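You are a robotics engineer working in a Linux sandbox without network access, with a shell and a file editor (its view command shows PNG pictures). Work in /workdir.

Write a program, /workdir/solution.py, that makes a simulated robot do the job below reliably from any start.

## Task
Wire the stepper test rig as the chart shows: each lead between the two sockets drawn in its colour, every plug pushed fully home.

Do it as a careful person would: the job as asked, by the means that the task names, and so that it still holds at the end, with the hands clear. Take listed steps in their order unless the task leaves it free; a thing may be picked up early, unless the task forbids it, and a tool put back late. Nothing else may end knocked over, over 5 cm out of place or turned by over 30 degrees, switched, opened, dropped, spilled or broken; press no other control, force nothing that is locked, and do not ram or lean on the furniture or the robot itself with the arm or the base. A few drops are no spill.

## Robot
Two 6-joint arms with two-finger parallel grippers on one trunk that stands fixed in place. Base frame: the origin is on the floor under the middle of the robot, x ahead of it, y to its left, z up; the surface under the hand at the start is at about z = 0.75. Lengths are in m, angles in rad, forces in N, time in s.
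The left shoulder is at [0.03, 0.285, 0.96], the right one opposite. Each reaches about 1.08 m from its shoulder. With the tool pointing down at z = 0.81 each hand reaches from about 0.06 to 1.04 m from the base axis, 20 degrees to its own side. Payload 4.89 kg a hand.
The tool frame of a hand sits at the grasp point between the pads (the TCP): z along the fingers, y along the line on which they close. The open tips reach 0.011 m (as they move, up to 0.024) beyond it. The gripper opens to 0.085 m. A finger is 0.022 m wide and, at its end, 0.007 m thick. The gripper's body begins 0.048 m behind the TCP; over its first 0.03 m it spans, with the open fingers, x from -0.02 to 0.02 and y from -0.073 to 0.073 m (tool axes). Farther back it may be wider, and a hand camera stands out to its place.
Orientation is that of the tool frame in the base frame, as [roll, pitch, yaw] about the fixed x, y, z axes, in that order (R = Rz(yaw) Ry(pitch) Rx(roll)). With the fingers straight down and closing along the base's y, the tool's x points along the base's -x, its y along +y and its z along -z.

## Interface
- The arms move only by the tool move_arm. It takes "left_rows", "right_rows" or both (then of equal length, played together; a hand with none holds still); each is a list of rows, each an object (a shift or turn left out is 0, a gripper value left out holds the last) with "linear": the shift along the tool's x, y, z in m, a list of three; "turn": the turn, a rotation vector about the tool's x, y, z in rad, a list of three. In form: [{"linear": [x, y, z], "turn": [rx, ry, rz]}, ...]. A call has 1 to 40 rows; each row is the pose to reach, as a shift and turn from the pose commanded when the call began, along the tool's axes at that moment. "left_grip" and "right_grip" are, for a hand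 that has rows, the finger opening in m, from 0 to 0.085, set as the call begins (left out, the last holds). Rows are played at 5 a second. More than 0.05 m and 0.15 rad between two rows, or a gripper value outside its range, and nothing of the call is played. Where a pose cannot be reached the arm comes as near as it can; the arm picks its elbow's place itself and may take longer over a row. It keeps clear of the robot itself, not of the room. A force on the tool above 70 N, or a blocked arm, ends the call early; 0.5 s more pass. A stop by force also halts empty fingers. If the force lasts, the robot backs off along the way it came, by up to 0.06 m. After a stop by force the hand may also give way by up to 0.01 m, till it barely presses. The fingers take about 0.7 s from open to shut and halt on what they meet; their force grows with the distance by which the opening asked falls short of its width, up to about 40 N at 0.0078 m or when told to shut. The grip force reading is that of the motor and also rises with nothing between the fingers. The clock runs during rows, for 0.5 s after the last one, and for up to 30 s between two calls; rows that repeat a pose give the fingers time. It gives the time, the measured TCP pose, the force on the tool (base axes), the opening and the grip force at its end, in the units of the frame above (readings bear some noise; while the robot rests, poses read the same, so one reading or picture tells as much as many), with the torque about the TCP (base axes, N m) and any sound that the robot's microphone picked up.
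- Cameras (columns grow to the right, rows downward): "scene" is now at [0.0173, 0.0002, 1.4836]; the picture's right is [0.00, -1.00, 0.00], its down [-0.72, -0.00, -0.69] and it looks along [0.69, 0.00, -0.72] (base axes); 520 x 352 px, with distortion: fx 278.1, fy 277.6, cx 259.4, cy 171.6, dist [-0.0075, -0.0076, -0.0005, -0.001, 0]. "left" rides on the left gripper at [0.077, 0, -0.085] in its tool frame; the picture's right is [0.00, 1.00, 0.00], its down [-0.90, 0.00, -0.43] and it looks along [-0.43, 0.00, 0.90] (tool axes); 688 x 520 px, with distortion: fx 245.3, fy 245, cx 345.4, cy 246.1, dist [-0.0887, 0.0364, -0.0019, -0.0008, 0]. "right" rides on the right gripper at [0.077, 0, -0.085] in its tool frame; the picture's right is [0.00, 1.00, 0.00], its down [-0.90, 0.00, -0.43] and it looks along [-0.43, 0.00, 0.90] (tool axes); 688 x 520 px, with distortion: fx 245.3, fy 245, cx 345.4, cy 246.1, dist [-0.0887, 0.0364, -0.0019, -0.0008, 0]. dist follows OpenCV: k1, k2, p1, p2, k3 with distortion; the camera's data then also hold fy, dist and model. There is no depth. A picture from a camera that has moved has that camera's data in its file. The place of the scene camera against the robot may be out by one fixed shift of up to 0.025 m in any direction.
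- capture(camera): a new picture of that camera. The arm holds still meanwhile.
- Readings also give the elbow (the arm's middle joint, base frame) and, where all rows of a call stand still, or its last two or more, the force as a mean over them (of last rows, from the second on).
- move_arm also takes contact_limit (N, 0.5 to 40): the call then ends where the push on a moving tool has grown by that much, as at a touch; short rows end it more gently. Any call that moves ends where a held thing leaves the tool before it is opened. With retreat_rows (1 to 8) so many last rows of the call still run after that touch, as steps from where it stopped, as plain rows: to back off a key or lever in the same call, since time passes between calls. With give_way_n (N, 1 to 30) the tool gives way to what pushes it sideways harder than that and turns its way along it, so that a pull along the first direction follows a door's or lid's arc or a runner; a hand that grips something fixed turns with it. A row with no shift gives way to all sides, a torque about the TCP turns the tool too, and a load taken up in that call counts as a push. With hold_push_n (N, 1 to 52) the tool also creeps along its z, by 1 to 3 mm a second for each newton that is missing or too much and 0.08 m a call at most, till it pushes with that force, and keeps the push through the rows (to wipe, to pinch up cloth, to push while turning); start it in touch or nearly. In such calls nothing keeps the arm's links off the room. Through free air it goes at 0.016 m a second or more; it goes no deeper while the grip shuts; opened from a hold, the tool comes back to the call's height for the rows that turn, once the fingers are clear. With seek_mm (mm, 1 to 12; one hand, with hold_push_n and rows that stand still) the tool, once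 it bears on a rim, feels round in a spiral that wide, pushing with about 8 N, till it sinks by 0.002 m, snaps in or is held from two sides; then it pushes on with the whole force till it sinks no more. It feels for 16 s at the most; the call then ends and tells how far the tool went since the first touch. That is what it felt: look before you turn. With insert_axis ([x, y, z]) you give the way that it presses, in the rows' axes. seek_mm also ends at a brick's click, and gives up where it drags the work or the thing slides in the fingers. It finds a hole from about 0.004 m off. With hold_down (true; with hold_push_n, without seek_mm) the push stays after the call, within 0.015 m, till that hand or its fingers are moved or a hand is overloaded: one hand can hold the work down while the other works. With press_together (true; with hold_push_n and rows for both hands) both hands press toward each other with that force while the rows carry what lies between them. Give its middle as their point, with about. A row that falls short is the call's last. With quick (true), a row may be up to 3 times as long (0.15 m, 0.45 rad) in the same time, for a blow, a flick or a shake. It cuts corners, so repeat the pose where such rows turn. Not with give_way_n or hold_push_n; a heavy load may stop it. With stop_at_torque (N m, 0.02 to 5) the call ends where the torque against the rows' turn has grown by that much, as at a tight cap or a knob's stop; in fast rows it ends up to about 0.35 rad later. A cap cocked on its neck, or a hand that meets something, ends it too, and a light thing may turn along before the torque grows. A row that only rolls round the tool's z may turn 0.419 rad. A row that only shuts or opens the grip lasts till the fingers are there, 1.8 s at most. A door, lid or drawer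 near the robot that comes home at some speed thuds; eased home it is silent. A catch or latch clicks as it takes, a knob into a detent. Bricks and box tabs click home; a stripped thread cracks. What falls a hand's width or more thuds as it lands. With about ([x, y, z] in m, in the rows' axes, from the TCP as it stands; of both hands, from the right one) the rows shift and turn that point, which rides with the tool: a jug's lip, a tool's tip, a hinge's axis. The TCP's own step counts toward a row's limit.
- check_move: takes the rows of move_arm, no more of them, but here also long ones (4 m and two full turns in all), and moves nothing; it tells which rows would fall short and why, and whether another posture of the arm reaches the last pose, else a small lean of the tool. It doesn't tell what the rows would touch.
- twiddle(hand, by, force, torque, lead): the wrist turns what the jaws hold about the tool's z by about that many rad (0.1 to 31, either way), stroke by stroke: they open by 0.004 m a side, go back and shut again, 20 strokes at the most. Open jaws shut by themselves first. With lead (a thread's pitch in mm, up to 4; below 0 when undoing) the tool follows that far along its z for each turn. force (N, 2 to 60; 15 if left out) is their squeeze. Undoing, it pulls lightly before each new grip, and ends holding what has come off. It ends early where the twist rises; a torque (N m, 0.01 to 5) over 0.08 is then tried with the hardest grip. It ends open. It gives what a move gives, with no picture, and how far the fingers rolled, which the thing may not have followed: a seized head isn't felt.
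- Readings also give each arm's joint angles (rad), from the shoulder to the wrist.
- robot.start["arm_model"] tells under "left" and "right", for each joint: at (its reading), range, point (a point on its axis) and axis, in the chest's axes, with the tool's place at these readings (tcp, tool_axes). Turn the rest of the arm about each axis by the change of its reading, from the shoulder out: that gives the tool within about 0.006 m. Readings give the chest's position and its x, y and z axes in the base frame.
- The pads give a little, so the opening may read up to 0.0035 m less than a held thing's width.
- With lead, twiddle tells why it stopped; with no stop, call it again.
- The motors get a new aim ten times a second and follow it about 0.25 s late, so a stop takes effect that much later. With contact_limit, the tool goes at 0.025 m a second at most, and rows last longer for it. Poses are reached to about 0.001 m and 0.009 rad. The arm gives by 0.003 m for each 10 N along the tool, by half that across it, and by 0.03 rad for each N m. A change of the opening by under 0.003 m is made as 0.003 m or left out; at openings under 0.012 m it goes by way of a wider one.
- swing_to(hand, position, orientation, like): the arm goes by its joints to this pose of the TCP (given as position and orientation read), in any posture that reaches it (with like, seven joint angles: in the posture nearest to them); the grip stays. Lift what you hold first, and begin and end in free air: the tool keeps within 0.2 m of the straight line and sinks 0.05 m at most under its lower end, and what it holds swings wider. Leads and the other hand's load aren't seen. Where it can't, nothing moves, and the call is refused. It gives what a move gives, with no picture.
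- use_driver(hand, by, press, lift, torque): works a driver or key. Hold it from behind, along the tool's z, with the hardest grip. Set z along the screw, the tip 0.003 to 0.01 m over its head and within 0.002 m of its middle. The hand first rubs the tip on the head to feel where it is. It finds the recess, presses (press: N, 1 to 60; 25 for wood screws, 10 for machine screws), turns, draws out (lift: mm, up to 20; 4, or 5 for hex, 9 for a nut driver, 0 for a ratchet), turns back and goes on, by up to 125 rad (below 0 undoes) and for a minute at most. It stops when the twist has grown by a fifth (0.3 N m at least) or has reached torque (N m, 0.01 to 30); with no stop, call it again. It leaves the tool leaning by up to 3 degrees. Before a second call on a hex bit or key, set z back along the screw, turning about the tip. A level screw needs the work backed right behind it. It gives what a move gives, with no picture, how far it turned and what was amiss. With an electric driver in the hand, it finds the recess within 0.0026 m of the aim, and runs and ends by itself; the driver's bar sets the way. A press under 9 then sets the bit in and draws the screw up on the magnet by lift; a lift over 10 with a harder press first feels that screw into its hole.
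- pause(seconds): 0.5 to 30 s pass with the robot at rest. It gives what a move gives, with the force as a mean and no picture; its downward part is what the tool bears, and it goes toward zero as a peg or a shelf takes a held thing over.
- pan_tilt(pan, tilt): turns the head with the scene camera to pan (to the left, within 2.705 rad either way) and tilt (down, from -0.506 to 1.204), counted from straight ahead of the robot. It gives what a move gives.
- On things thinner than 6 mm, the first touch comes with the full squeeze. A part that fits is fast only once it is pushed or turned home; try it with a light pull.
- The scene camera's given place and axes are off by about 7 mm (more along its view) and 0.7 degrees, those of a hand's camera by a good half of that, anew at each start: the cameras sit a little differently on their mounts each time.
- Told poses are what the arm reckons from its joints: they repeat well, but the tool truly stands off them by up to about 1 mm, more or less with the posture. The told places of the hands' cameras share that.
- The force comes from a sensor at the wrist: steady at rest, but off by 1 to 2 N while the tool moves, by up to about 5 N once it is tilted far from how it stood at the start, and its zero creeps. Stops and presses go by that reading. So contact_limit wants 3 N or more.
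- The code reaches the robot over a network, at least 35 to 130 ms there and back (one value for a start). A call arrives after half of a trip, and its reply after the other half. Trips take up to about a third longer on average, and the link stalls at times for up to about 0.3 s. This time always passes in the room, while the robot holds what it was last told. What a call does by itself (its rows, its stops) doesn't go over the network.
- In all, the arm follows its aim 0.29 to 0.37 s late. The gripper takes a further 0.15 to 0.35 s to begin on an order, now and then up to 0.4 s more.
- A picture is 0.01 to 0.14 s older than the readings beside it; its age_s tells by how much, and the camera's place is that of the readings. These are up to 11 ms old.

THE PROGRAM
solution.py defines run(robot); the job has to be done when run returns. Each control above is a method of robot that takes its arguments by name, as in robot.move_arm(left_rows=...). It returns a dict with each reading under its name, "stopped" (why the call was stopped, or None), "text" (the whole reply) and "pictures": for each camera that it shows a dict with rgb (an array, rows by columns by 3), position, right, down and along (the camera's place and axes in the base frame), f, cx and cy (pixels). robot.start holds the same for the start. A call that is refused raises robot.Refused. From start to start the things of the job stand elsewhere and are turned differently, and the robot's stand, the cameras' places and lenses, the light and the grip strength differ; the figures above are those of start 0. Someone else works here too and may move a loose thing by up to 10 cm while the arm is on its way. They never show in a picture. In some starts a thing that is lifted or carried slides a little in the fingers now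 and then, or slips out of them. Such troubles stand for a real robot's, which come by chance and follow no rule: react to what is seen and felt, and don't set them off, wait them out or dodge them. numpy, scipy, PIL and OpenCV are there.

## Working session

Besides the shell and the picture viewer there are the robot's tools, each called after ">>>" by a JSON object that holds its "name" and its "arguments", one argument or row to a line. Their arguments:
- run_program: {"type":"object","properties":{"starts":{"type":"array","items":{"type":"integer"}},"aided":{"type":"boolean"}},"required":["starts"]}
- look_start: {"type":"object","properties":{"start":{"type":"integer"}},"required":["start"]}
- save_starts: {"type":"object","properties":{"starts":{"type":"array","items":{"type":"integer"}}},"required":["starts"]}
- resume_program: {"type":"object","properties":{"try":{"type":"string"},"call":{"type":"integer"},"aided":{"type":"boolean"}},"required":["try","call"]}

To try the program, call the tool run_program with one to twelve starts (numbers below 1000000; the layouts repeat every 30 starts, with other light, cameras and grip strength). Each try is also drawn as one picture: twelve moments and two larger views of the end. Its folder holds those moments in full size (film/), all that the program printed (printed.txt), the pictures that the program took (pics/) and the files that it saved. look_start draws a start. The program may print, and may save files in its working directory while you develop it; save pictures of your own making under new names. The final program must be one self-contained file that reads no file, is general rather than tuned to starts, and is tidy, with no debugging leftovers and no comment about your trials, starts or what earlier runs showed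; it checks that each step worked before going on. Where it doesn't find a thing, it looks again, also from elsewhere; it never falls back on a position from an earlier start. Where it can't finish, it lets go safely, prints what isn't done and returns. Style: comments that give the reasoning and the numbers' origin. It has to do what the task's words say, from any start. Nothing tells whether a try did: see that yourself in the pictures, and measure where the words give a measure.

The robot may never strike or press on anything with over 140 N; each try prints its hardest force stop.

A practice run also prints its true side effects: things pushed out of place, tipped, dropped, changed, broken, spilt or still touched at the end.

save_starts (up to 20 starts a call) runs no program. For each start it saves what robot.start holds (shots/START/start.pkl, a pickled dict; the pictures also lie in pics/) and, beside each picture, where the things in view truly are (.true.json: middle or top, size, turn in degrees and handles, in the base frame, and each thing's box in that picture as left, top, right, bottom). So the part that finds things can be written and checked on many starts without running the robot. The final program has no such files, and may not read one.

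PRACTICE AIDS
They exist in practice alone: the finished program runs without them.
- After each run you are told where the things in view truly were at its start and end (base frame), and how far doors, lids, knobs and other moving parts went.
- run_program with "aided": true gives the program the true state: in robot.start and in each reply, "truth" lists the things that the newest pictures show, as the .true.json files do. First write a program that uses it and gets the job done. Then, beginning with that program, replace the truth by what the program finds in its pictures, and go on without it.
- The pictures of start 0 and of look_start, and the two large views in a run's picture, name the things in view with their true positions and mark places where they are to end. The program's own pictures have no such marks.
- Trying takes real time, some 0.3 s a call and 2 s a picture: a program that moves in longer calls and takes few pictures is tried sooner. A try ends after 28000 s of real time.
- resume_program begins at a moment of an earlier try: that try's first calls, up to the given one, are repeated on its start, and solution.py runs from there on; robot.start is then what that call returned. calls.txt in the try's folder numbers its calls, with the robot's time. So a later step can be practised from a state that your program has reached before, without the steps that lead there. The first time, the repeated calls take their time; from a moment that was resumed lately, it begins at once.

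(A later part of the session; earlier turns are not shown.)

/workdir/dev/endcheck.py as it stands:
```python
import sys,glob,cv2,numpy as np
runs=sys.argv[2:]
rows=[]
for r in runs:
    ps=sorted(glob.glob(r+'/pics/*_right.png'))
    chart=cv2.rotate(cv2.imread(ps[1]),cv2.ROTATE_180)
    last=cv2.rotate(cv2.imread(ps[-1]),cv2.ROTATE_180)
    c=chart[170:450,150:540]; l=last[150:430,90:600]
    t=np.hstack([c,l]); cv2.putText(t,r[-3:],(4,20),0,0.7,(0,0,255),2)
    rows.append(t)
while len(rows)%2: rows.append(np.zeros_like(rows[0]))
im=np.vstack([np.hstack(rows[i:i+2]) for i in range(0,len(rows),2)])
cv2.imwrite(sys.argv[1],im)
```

View /tmp/e1.png

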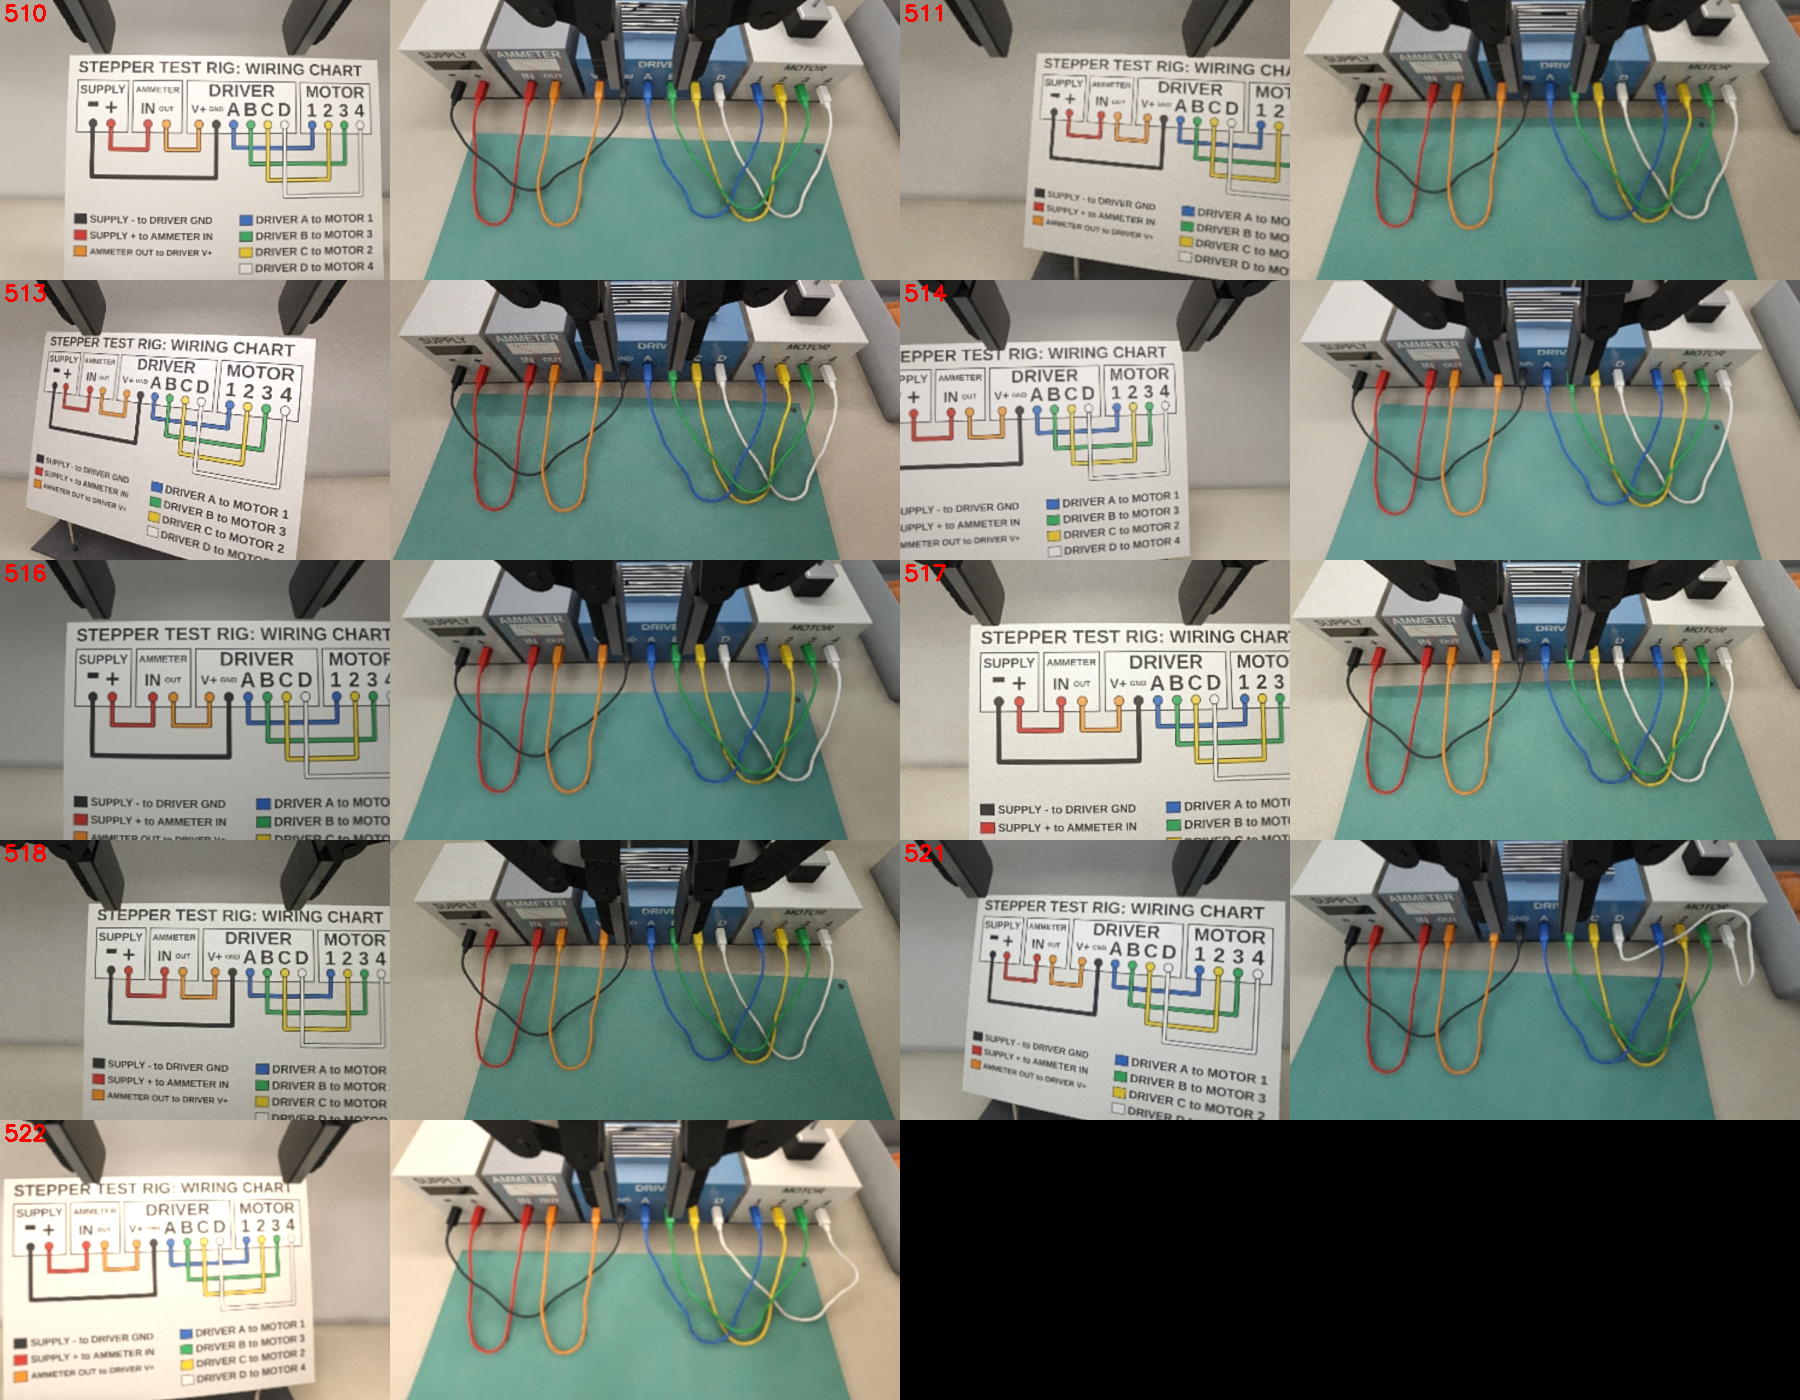

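>>> {"name": "run_program", "arguments": {
  "starts": [524,525,528,530,532,533,535,536,539]
}}

```text
start 524: the program ran to its end; ended at 1000 s after 593 calls; force stops 0; side effects: none; picture: runs/037_start524/film.png
truly, at the start (base frame, m): test lead middle [0.427, -0.052, 0.759]; banana plug middle [0.55, -0.031, 0.762], turned -90.0 degrees; banana plug middle [0.55, -0.073, 0.762], turned -90.0 degrees; test lead middle [0.428, -0.22, 0.759]; banana plug middle [0.55, -0.199, 0.762], turned -90.0 degrees; banana plug middle [0.55, -0.241, 0.762], turned -90.0 degrees; test lead middle [0.428, -0.388, 0.759]; banana plug middle [0.55, -0.367, 0.762], turned -90.0 degrees; banana plug middle [0.55, -0.409, 0.762], turned -90.0 degrees; test lead middle [0.427, -0.472, 0.759]; banana plug middle [0.55, -0.451, 0.762], turned -90.0 degrees; banana plug middle [0.55, -0.493, 0.762], turned -90.0 degrees; test lead middle [0.427, 0.032, 0.759]; banana plug middle [0.549, 0.053, 0.762], turned -90.0 degrees; banana plug middle [0.549, 0.011, 0.762], turned -90.0 degrees; test lead middle [0.428, -0.136, 0.759]
truly, at the end (base frame, m): test lead middle [0.521, -0.099, 0.785]; banana plug middle [0.625, 0.024, 0.8], turned -92.0 degrees; banana plug middle [0.613, -0.231, 0.8], turned -93.0 degrees; test lead middle [0.502, -0.047, 0.778]; banana plug middle [0.623, -0.014, 0.8], turned -93.0 degrees; banana plug middle [0.62, -0.09, 0.8], turned -93.0 degrees; test lead middle [0.497, -0.154, 0.78]; banana plug middle [0.618, -0.128, 0.8], turned -93.0 degrees; banana plug middle [0.615, -0.195, 0.8], turned -93.0 degrees; test lead middle [0.495, -0.347, 0.78]; banana plug middle [0.612, -0.267, 0.8], turned -92.0 degrees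; banana plug middle [0.604, -0.435, 0.8], turned -93.0 degrees; test lead middle [0.496, -0.402, 0.784]; banana plug middle [0.61, -0.303, 0.8], turned -92.0 degrees; banana plug middle [0.601, -0.507, 0.8], turned -93.0 degrees; test lead middle [0.49, -0.401, 0.779]
All seven leads are home.

start 525: the program ran to its end; ended at 906 s after 539 calls; force stops 0; side effects: none; picture: runs/037_start525/film.png
truly, at the start (base frame, m): test lead middle [0.477, 0.048, 0.759]; banana plug middle [0.599, 0.069, 0.762], turned -90.0 degrees; banana plug middle [0.599, 0.027, 0.762], turned -90.0 degrees; test lead middle [0.477, -0.12, 0.759]; banana plug middle [0.6, -0.099, 0.762], turned -90.0 degrees; banana plug middle [0.6, -0.141, 0.762], turned -90.0 degrees; test lead middle [0.478, -0.288, 0.759]; banana plug middle [0.6, -0.267, 0.762], turned -90.0 degrees; banana plug middle [0.6, -0.309, 0.762], turned -90.0 degrees; test lead middle [0.477, -0.372, 0.759]; banana plug middle [0.6, -0.351, 0.762], turned -90.0 degrees; banana plug middle [0.6, -0.393, 0.762], turned -90.0 degrees; test lead middle [0.477, 0.132, 0.759]; banana plug middle [0.599, 0.153, 0.762], turned -90.0 degrees; banana plug middle [0.599, 0.111, 0.762], turned -90.0 degrees; test lead middle [0.477, -0.036, 0.759]
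truly, at the end (base frame, m): test lead middle [0.592, 0.042, 0.785]; banana plug middle [0.687, 0.171, 0.8], turned -88.0 degrees; banana plug middle [0.695, -0.084, 0.8], turned -89.0 degrees; test lead middle [0.571, 0.09, 0.778]; banana plug middle [0.688, 0.134, 0.8], turned -88.0 degrees; banana plug middle [0.691, 0.057, 0.8], turned -88.0 degrees; test lead middle [0.574, -0.013, 0.78]; banana plug middle [0.692, 0.019, 0.8], turned -88.0 degrees; banana plug middle [0.694, -0.048, 0.8], turned -88.0 degrees; test lead middle [0.585, -0.208, 0.78]; banana plug middle [0.696, -0.12, 0.8], turned -88.0 degrees; banana plug middle [0.701, -0.288, 0.8], turned -89.0 degrees; test lead middle [0.591, -0.261, 0.784]; banana plug middle [0.697, -0.156, 0.8], turned -88.0 degrees; banana plug middle [0.704, -0.36, 0.8], turned -88.0 degrees; test lead middle [0.585, -0.259, 0.778]
All seven leads are home.

start 528: the program ran to its end; ended at 1016 s after 591 calls; force stops 0; side effects: none; picture: runs/037_start528/film.png
truly, at the start (base frame, m): test lead middle [0.469, 0.004, 0.759]; banana plug middle [0.592, 0.024, 0.762], turned -91.0 degrees; banana plug middle [0.591, -0.018, 0.762], turned -91.0 degrees; test lead middle [0.468, -0.164, 0.759]; banana plug middle [0.59, -0.144, 0.762], turned -91.0 degrees; banana plug middle [0.59, -0.186, 0.762], turned -91.0 degrees; test lead middle [0.467, -0.332, 0.759]; banana plug middle [0.589, -0.312, 0.762], turned -91.0 degrees; banana plug middle [0.588, -0.354, 0.762], turned -91.0 degrees; test lead middle [0.465, -0.416, 0.759]; banana plug middle [0.588, -0.396, 0.762], turned -91.0 degrees; banana plug middle [0.588, -0.438, 0.762], turned -91.0 degrees; test lead middle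 [0.47, 0.088, 0.759]; banana plug middle [0.593, 0.108, 0.762], turned -91.0 degrees; banana plug middle [0.592, 0.066, 0.762], turned -91.0 degrees; test lead middle [0.469, -0.08, 0.759]
truly, at the end (base frame, m): test lead middle [0.562, -0.023, 0.785]; banana plug middle [0.664, 0.102, 0.8], turned -92.0 degrees; banana plug middle [0.657, -0.153, 0.8], turned -92.0 degrees; test lead middle [0.543, 0.029, 0.778]; banana plug middle [0.663, 0.064, 0.8], turned -92.0 degrees; banana plug middle [0.661, -0.013, 0.8], turned -92.0 degrees; test lead middle [0.54, -0.076, 0.78]; banana plug middle [0.66, -0.051, 0.8], turned -92.0 degrees; banana plug middle [0.658, -0.117, 0.8], turned -92.0 degrees; test lead middle [0.54, -0.271, 0.78]; banana plug middle [0.656, -0.189, 0.8], turned -92.0 degrees; banana plug middle [0.651, -0.357, 0.8], turned -92.0 degrees; test lead middle [0.542, -0.323, 0.784]; banana plug middle [0.655, -0.225, 0.8], turned -92.0 degrees; banana plug middle [0.648, -0.429, 0.8], turned -92.0 degrees; test lead middle [0.536, -0.32, 0.779]
All seven leads are home.

start 530: the program ran to its end; ended at 956 s after 565 calls; force stops 0; side effects: none; picture: runs/037_start530/film.png
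truly, at the start (base frame, m): test lead middle [0.356, -0.003, 0.759]; banana plug middle [0.478, 0.021, 0.762], turned -89.0 degrees; banana plug middle [0.479, -0.021, 0.762], turned -89.0 degrees; test lead middle [0.361, -0.171, 0.759]; banana plug middle [0.482, -0.146, 0.762], turned -89.0 degrees; banana plug middle [0.483, -0.188, 0.762], turned -89.0 degrees; test lead middle [0.365, -0.339, 0.759]; banana plug middle [0.486, -0.314, 0.762], turned -89.0 degrees; banana plug middle [0.488, -0.356, 0.762], turned -89.0 degrees; test lead middle [0.367, -0.422, 0.759]; banana plug middle [0.489, -0.398, 0.762], turned -89.0 degrees; banana plug middle [0.49, -0.44, 0.762], turned -89.0 degrees; test lead middle [0.354, 0.081, 0.759]; banana plug middle [0.476, 0.105, 0.762], turned -89.0 degrees; banana plug middle [0.477, 0.063, 0.762], turned -89.0 degrees; test lead middle [0.359, -0.087, 0.759]
truly, at the end (base frame, m): test lead middle [0.501, -0.024, 0.785]; banana plug middle [0.604, 0.1, 0.8], turned -92.0 degrees; banana plug middle [0.595, -0.156, 0.8], turned -92.0 degrees; test lead middle [0.483, 0.03, 0.778]; banana plug middle [0.603, 0.062, 0.8], turned -92.0 degrees; banana plug middle [0.6, -0.015, 0.8], turned -92.0 degrees; test lead middle [0.478, -0.079, 0.78]; banana plug middle [0.599, -0.053, 0.8], turned -92.0 degrees; banana plug middle [0.596, -0.12, 0.8], turned -92.0 degrees; test lead middle [0.478, -0.272, 0.78]; banana plug middle [0.594, -0.192, 0.8], turned -92.0 degrees; banana plug middle [0.588, -0.36, 0.8], turned -92.0 degrees; test lead middle [0.48, -0.319, 0.783]; banana plug middle [0.593, -0.228, 0.8], turned -92.0 degrees; banana plug middle [0.586, -0.432, 0.8], turned -92.0 degrees; test lead middle [0.473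, -0.323, 0.778]
All seven leads are home.

start 532: the program ran to its end; ended at 963 s after 581 calls; force stops 0; side effects: none; picture: runs/037_start532/film.png
truly, at the start (base frame, m): test lead middle [0.377, -0.102, 0.759]; banana plug middle [0.5, -0.081, 0.762], turned -90.0 degrees; banana plug middle [0.5, -0.123, 0.762], turned -90.0 degrees; test lead middle [0.378, -0.27, 0.759]; banana plug middle [0.5, -0.249, 0.762], turned -90.0 degrees; banana plug middle [0.5, -0.291, 0.762], turned -90.0 degrees; test lead middle [0.378, -0.438, 0.759]; banana plug middle [0.5, -0.417, 0.762], turned -90.0 degrees; banana plug middle [0.5, -0.459, 0.762], turned -90.0 degrees; test lead middle [0.377, -0.522, 0.759]; banana plug middle [0.5, -0.501, 0.762], turned -90.0 degrees; banana plug middle [0.5, -0.543, 0.762], turned -90.0 degrees; test lead middle [0.377, -0.018, 0.759]; banana plug middle [0.499, 0.003, 0.762], turned -90.0 degrees; banana plug middle [0.5, -0.039, 0.762], turned -90.0 degrees; test lead middle [0.378, -0.186, 0.759]
truly, at the end (base frame, m): test lead middle [0.496, -0.139, 0.785]; banana plug middle [0.593, -0.011, 0.8], turned -89.0 degrees; banana plug middle [0.595, -0.267, 0.8], turned -90.0 degrees; test lead middle [0.475, -0.089, 0.778]; banana plug middle [0.593, -0.049, 0.8], turned -90.0 degrees; banana plug middle [0.594, -0.126, 0.8], turned -90.0 degrees; test lead middle [0.475, -0.192, 0.78]; banana plug middle [0.594, -0.164, 0.8], turned -90.0 degrees; banana plug middle [0.595, -0.231, 0.8], turned -90.0 degrees; test lead middle [0.483, -0.387, 0.78]; banana plug middle [0.595, -0.303, 0.8], turned -89.0 degrees; banana plug middle [0.597, -0.471, 0.8], turned -90.0 degrees; test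 lead middle [0.487, -0.439, 0.784]; banana plug middle [0.596, -0.339, 0.8], turned -89.0 degrees; banana plug middle [0.597, -0.543, 0.8], turned -90.0 degrees; test lead middle [0.481, -0.437, 0.779]
All seven leads are home.

start 533: the program ran to its end; ended at 978 s after 593 calls; force stops 0; side effects: none; picture: runs/037_start533/film.png
truly, at the start (base frame, m): test lead middle [0.477, 0.048, 0.759]; banana plug middle [0.599, 0.069, 0.762], turned -90.0 degrees; banana plug middle [0.599, 0.027, 0.762], turned -90.0 degrees; test lead middle [0.477, -0.12, 0.759]; banana plug middle [0.6, -0.099, 0.762], turned -90.0 degrees; banana plug middle [0.6, -0.141, 0.762], turned -90.0 degrees; test lead middle [0.477, -0.288, 0.759]; banana plug middle [0.6, -0.267, 0.762], turned -90.0 degrees; banana plug middle [0.6, -0.309, 0.762], turned -90.0 degrees; test lead middle [0.477, -0.372, 0.759]; banana plug middle [0.599, -0.351, 0.762], turned -90.0 degrees; banana plug middle [0.6, -0.393, 0.762], turned -90.0 degrees; test lead middle [0.477, 0.132, 0.759]; banana plug middle [0.599, 0.153, 0.762], turned -90.0 degrees; banana plug middle [0.599, 0.111, 0.762], turned -90.0 degrees; test lead middle [0.477, -0.036, 0.759]
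truly, at the end (base frame, m): test lead middle [0.553, 0.001, 0.785]; banana plug middle [0.653, 0.128, 0.8], turned -90.0 degrees; banana plug middle [0.651, -0.128, 0.8], turned -91.0 degrees; test lead middle [0.534, 0.051, 0.778]; banana plug middle [0.653, 0.09, 0.8], turned -90.0 degrees; banana plug middle [0.652, 0.013, 0.8], turned -90.0 degrees; test lead middle [0.532, -0.053, 0.78]; banana plug middle [0.652, -0.025, 0.8], turned -90.0 degrees; banana plug middle [0.651, -0.092, 0.8], turned -90.0 degrees; test lead middle [0.537, -0.247, 0.78]; banana plug middle [0.651, -0.164, 0.8], turned -90.0 degrees; banana plug middle [0.65, -0.332, 0.8], turned -90.0 degrees; test lead middle [0.541, -0.302, 0.784]; banana plug middle [0.651, -0.2, 0.8], turned -90.0 degrees; banana plug middle [0.649, -0.404, 0.8], turned -90.0 degrees; test lead middle [0.534, -0.301, 0.779]
All seven leads are home.

start 535: the program ran to its end; ended at 927 s after 574 calls; force stops 0; side effects: none; picture: runs/037_start535/film.png
truly, at the start (base frame, m): test lead middle [0.377, -0.002, 0.759]; banana plug middle [0.499, 0.019, 0.762], turned -90.0 degrees; banana plug middle [0.499, -0.023, 0.762], turned -90.0 degrees; test lead middle [0.377, -0.17, 0.759]; banana plug middle [0.5, -0.149, 0.762], turned -90.0 degrees; banana plug middle [0.5, -0.191, 0.762], turned -90.0 degrees; test lead middle [0.377, -0.338, 0.759]; banana plug middle [0.5, -0.317, 0.762], turned -90.0 degrees; banana plug middle [0.5, -0.359, 0.762], turned -90.0 degrees; test lead middle [0.377, -0.422, 0.759]; banana plug middle [0.499, -0.401, 0.762], turned -90.0 degrees; banana plug middle [0.5, -0.443, 0.762], turned -90.0 degrees; test lead middle [0.377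, 0.082, 0.759]; banana plug middle [0.499, 0.103, 0.762], turned -90.0 degrees; banana plug middle [0.499, 0.061, 0.762], turned -90.0 degrees; test lead middle [0.377, -0.086, 0.759]
truly, at the end (base frame, m): test lead middle [0.481, -0.007, 0.785]; banana plug middle [0.574, 0.124, 0.8], turned -87.0 degrees; banana plug middle [0.585, -0.131, 0.8], turned -88.0 degrees; test lead middle [0.459, 0.042, 0.778]; banana plug middle [0.576, 0.086, 0.8], turned -88.0 degrees; banana plug middle [0.579, 0.009, 0.8], turned -88.0 degrees; test lead middle [0.463, -0.062, 0.78]; banana plug middle [0.581, -0.029, 0.8], turned -88.0 degrees; banana plug middle [0.584, -0.096, 0.8], turned -88.0 degrees; test lead middle [0.477, -0.254, 0.78]; banana plug middle [0.587, -0.168, 0.8], turned -87.0 degrees; banana plug middle [0.594, -0.335, 0.8], turned -88.0 degrees; test lead middle [0.483, -0.308, 0.784]; banana plug middle [0.588, -0.203, 0.8], turned -87.0 degrees; banana plug middle [0.597, -0.407, 0.8], turned -87.0 degrees; test lead middle [0.477, -0.308, 0.778]
All seven leads are home.

start 536: the program ran to its end; ended at 989 s after 606 calls; force stops 0; side effects: none; picture: runs/037_start536/film.png
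truly, at the start (base frame, m): test lead middle [0.477, 0.098, 0.759]; banana plug middle [0.599, 0.119, 0.762], turned -90.0 degrees; banana plug middle [0.599, 0.077, 0.762], turned -90.0 degrees; test lead middle [0.477, -0.07, 0.759]; banana plug middle [0.6, -0.049, 0.762], turned -90.0 degrees; banana plug middle [0.6, -0.091, 0.762], turned -90.0 degrees; test lead middle [0.477, -0.238, 0.759]; banana plug middle [0.6, -0.217, 0.762], turned -90.0 degrees; banana plug middle [0.6, -0.259, 0.762], turned -90.0 degrees; test lead middle [0.477, -0.322, 0.759]; banana plug middle [0.599, -0.301, 0.762], turned -90.0 degrees; banana plug middle [0.6, -0.343, 0.762], turned -90.0 degrees; test lead middle [0.477, 0.182, 0.759]; banana plug middle [0.599, 0.203, 0.762], turned -90.0 degrees; banana plug middle [0.599, 0.161, 0.762], turned -90.0 degrees; test lead middle [0.477, 0.014, 0.759]
truly, at the end (base frame, m): test lead middle [0.604, 0.047, 0.785]; banana plug middle [0.702, 0.175, 0.8], turned -89.0 degrees; banana plug middle [0.703, -0.081, 0.8], turned -90.0 degrees; test lead middle [0.583, 0.097, 0.778]; banana plug middle [0.702, 0.137, 0.8], turned -90.0 degrees; banana plug middle [0.702, 0.06, 0.8], turned -90.0 degrees; test lead middle [0.583, -0.008, 0.78]; banana plug middle [0.703, 0.022, 0.8], turned -90.0 degrees; banana plug middle [0.703, -0.045, 0.8], turned -90.0 degrees; test lead middle [0.591, -0.202, 0.78]; banana plug middle [0.703, -0.117, 0.8], turned -90.0 degrees; banana plug middle [0.704, -0.285, 0.8], turned -90.0 degrees; test lead middle [0.595, -0.255, 0.784]; banana plug middle [0.704, -0.153, 0.8], turned -90.0 degrees; banana plug middle [0.705, -0.357, 0.8], turned -90.0 degrees; test lead middle [0.588, -0.254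, 0.779]
All seven leads are home.

start 539: the program ran to its end; ended at 980 s after 586 calls; force stops 0; side effects: none; picture: runs/037_start539/film.png
truly, at the start (base frame, m): test lead middle [0.427, -0.002, 0.759]; banana plug middle [0.549, 0.019, 0.762], turned -90.0 degrees; banana plug middle [0.549, -0.023, 0.762], turned -90.0 degrees; test lead middle [0.427, -0.17, 0.759]; banana plug middle [0.55, -0.149, 0.762], turned -90.0 degrees; banana plug middle [0.55, -0.191, 0.762], turned -90.0 degrees; test lead middle [0.427, -0.338, 0.759]; banana plug middle [0.55, -0.317, 0.762], turned -90.0 degrees; banana plug middle [0.55, -0.359, 0.762], turned -90.0 degrees; test lead middle [0.427, -0.422, 0.759]; banana plug middle [0.549, -0.401, 0.762], turned -90.0 degrees; banana plug middle [0.55, -0.443, 0.762], turned -90.0 degrees; test lead middle [0.427, 0.082, 0.759]; banana plug middle [0.549, 0.103, 0.762], turned -90.0 degrees; banana plug middle [0.549, 0.061, 0.762], turned -90.0 degrees; test lead middle [0.427, -0.086, 0.759]
truly, at the end (base frame, m): test lead middle [0.536, -0.035, 0.785]; banana plug middle [0.643, 0.086, 0.8], turned -93.0 degrees; banana plug middle [0.626, -0.169, 0.8], turned -94.0 degrees; test lead middle [0.519, 0.016, 0.778]; banana plug middle [0.64, 0.048, 0.8], turned -94.0 degrees; banana plug middle [0.635, -0.029, 0.8], turned -94.0 degrees; test lead middle [0.512, -0.089, 0.78]; banana plug middle [0.633, -0.067, 0.8], turned -94.0 degrees; banana plug middle [0.629, -0.133, 0.8], turned -94.0 degrees; test lead middle [0.505, -0.284, 0.78]; banana plug middle [0.624, -0.205, 0.8], turned -94.0 degrees; banana plug middle [0.613, -0.373, 0.8], turned -94.0 degrees; test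 lead middle [0.506, -0.336, 0.784]; banana plug middle [0.622, -0.241, 0.8], turned -94.0 degrees; banana plug middle [0.609, -0.445, 0.8], turned -94.0 degrees; test lead middle [0.5, -0.332, 0.779]
All seven leads are home.
```

```bash
cd /workdir && python3 dev/endcheck.py /tmp/e2.png runs/037_start* && for r in runs/03[567]_start*; do cmp -s $r/solution.py solution.py || echo differs $r; done; cat runs/03[567]_start*/printed.txt | sed 's/^[a-z]* lead: //; s/in row [0-9]*//' | sort | uniq -c; grep -l "lead:" runs/03[567]_start*/printed.txt; python3 dev/endcheck.py /tmp/e3.png $(ls -d runs/025_start* | grep -v 167)
```

```text
     30 All seven leads are home.
      2 the hand did not arrive (stopped  (right hand): the held thing left the tool; the commanded pose is now the measured one)
      1 the plug did not go into DRIVER V+
      1 the plug did not go into SUPPLY +
      4 the plug has shifted in the fingers
runs/035_start425/printed.txt
runs/036_start510/printed.txt
runs/036_start516/printed.txt
runs/036_start518/printed.txt
runs/036_start522/printed.txt
```

View /tmp/e2.png

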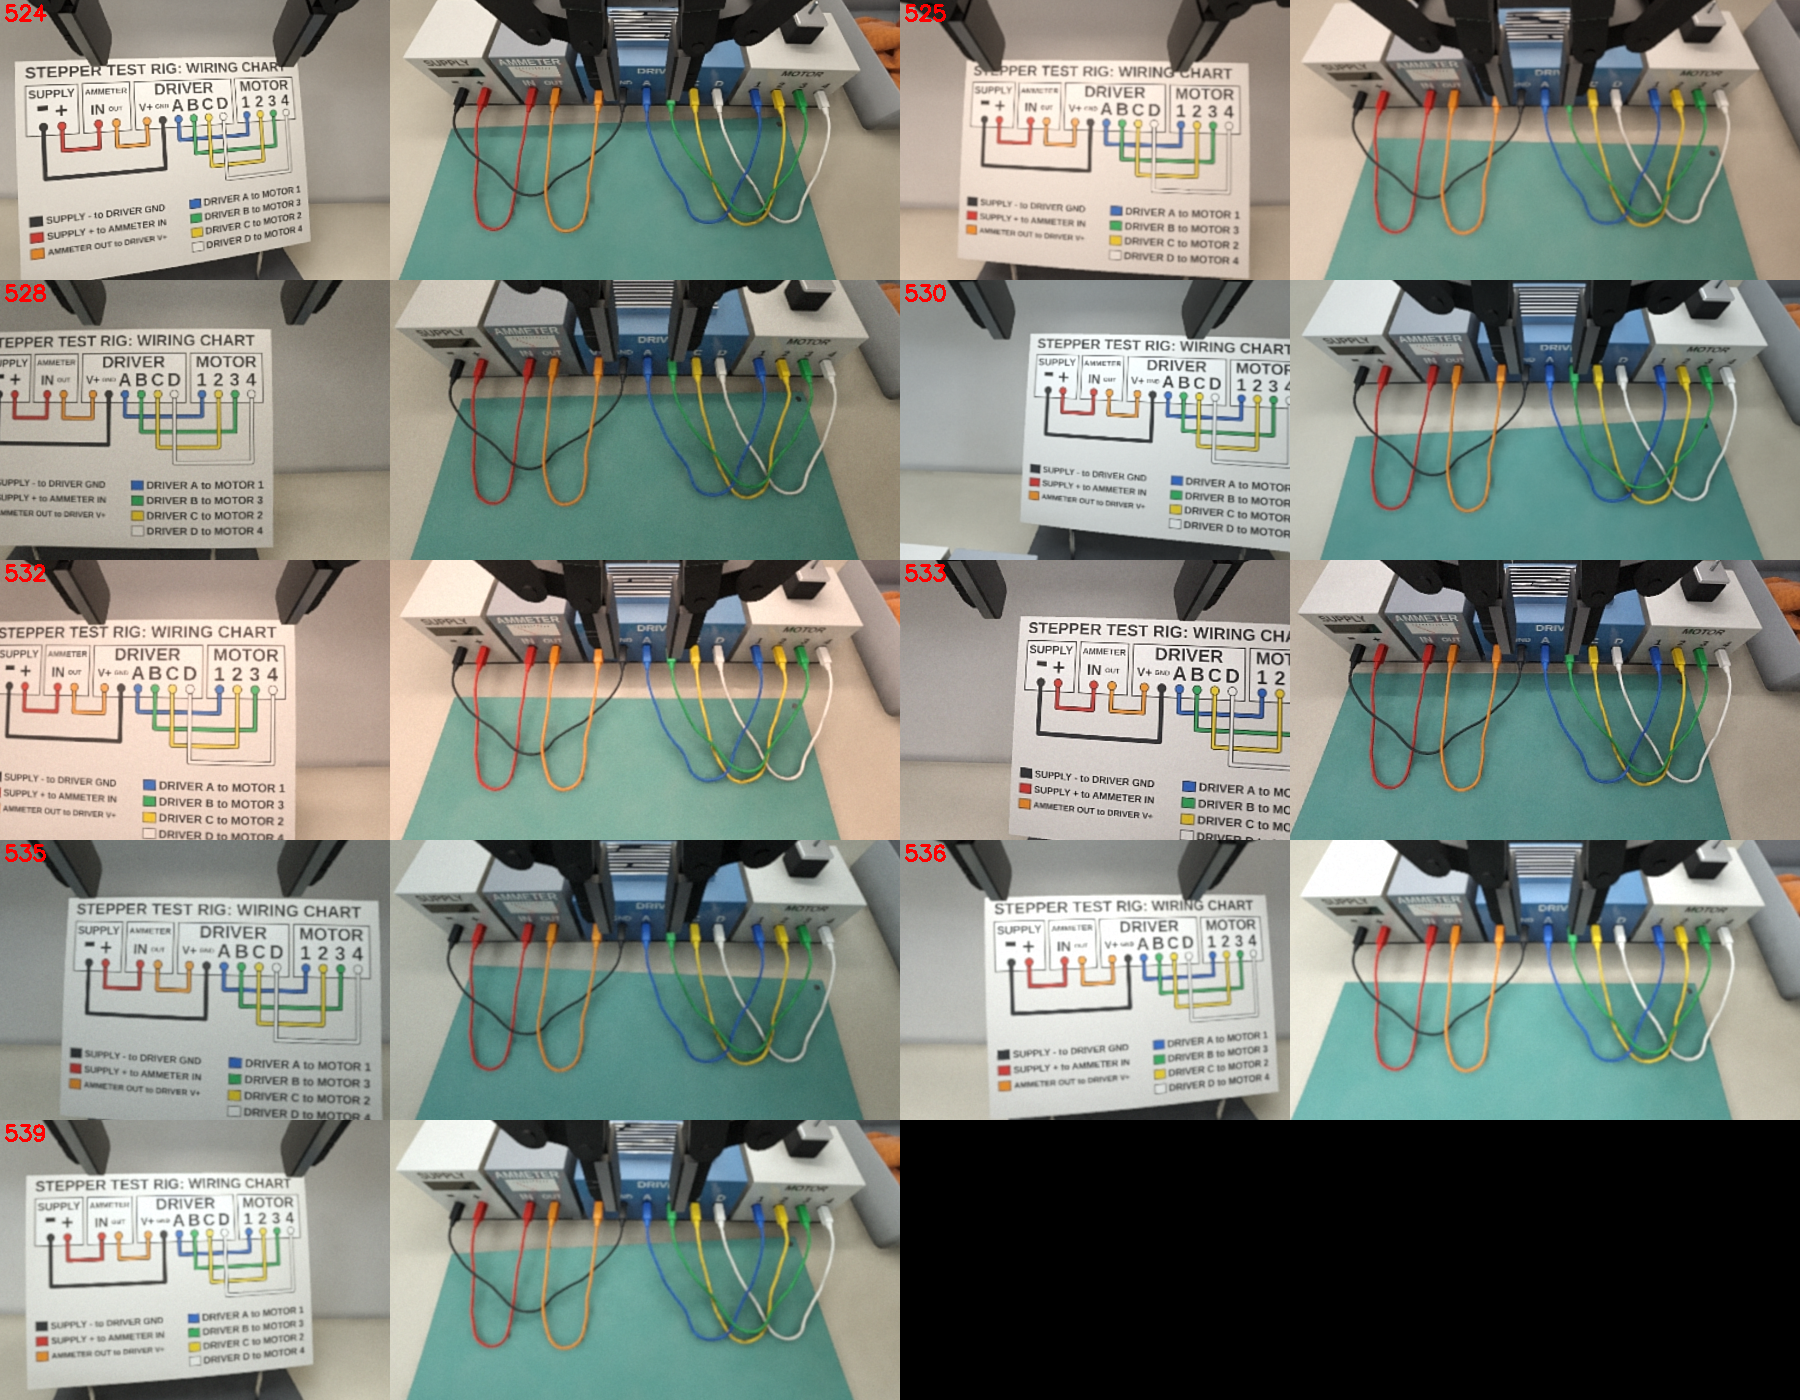

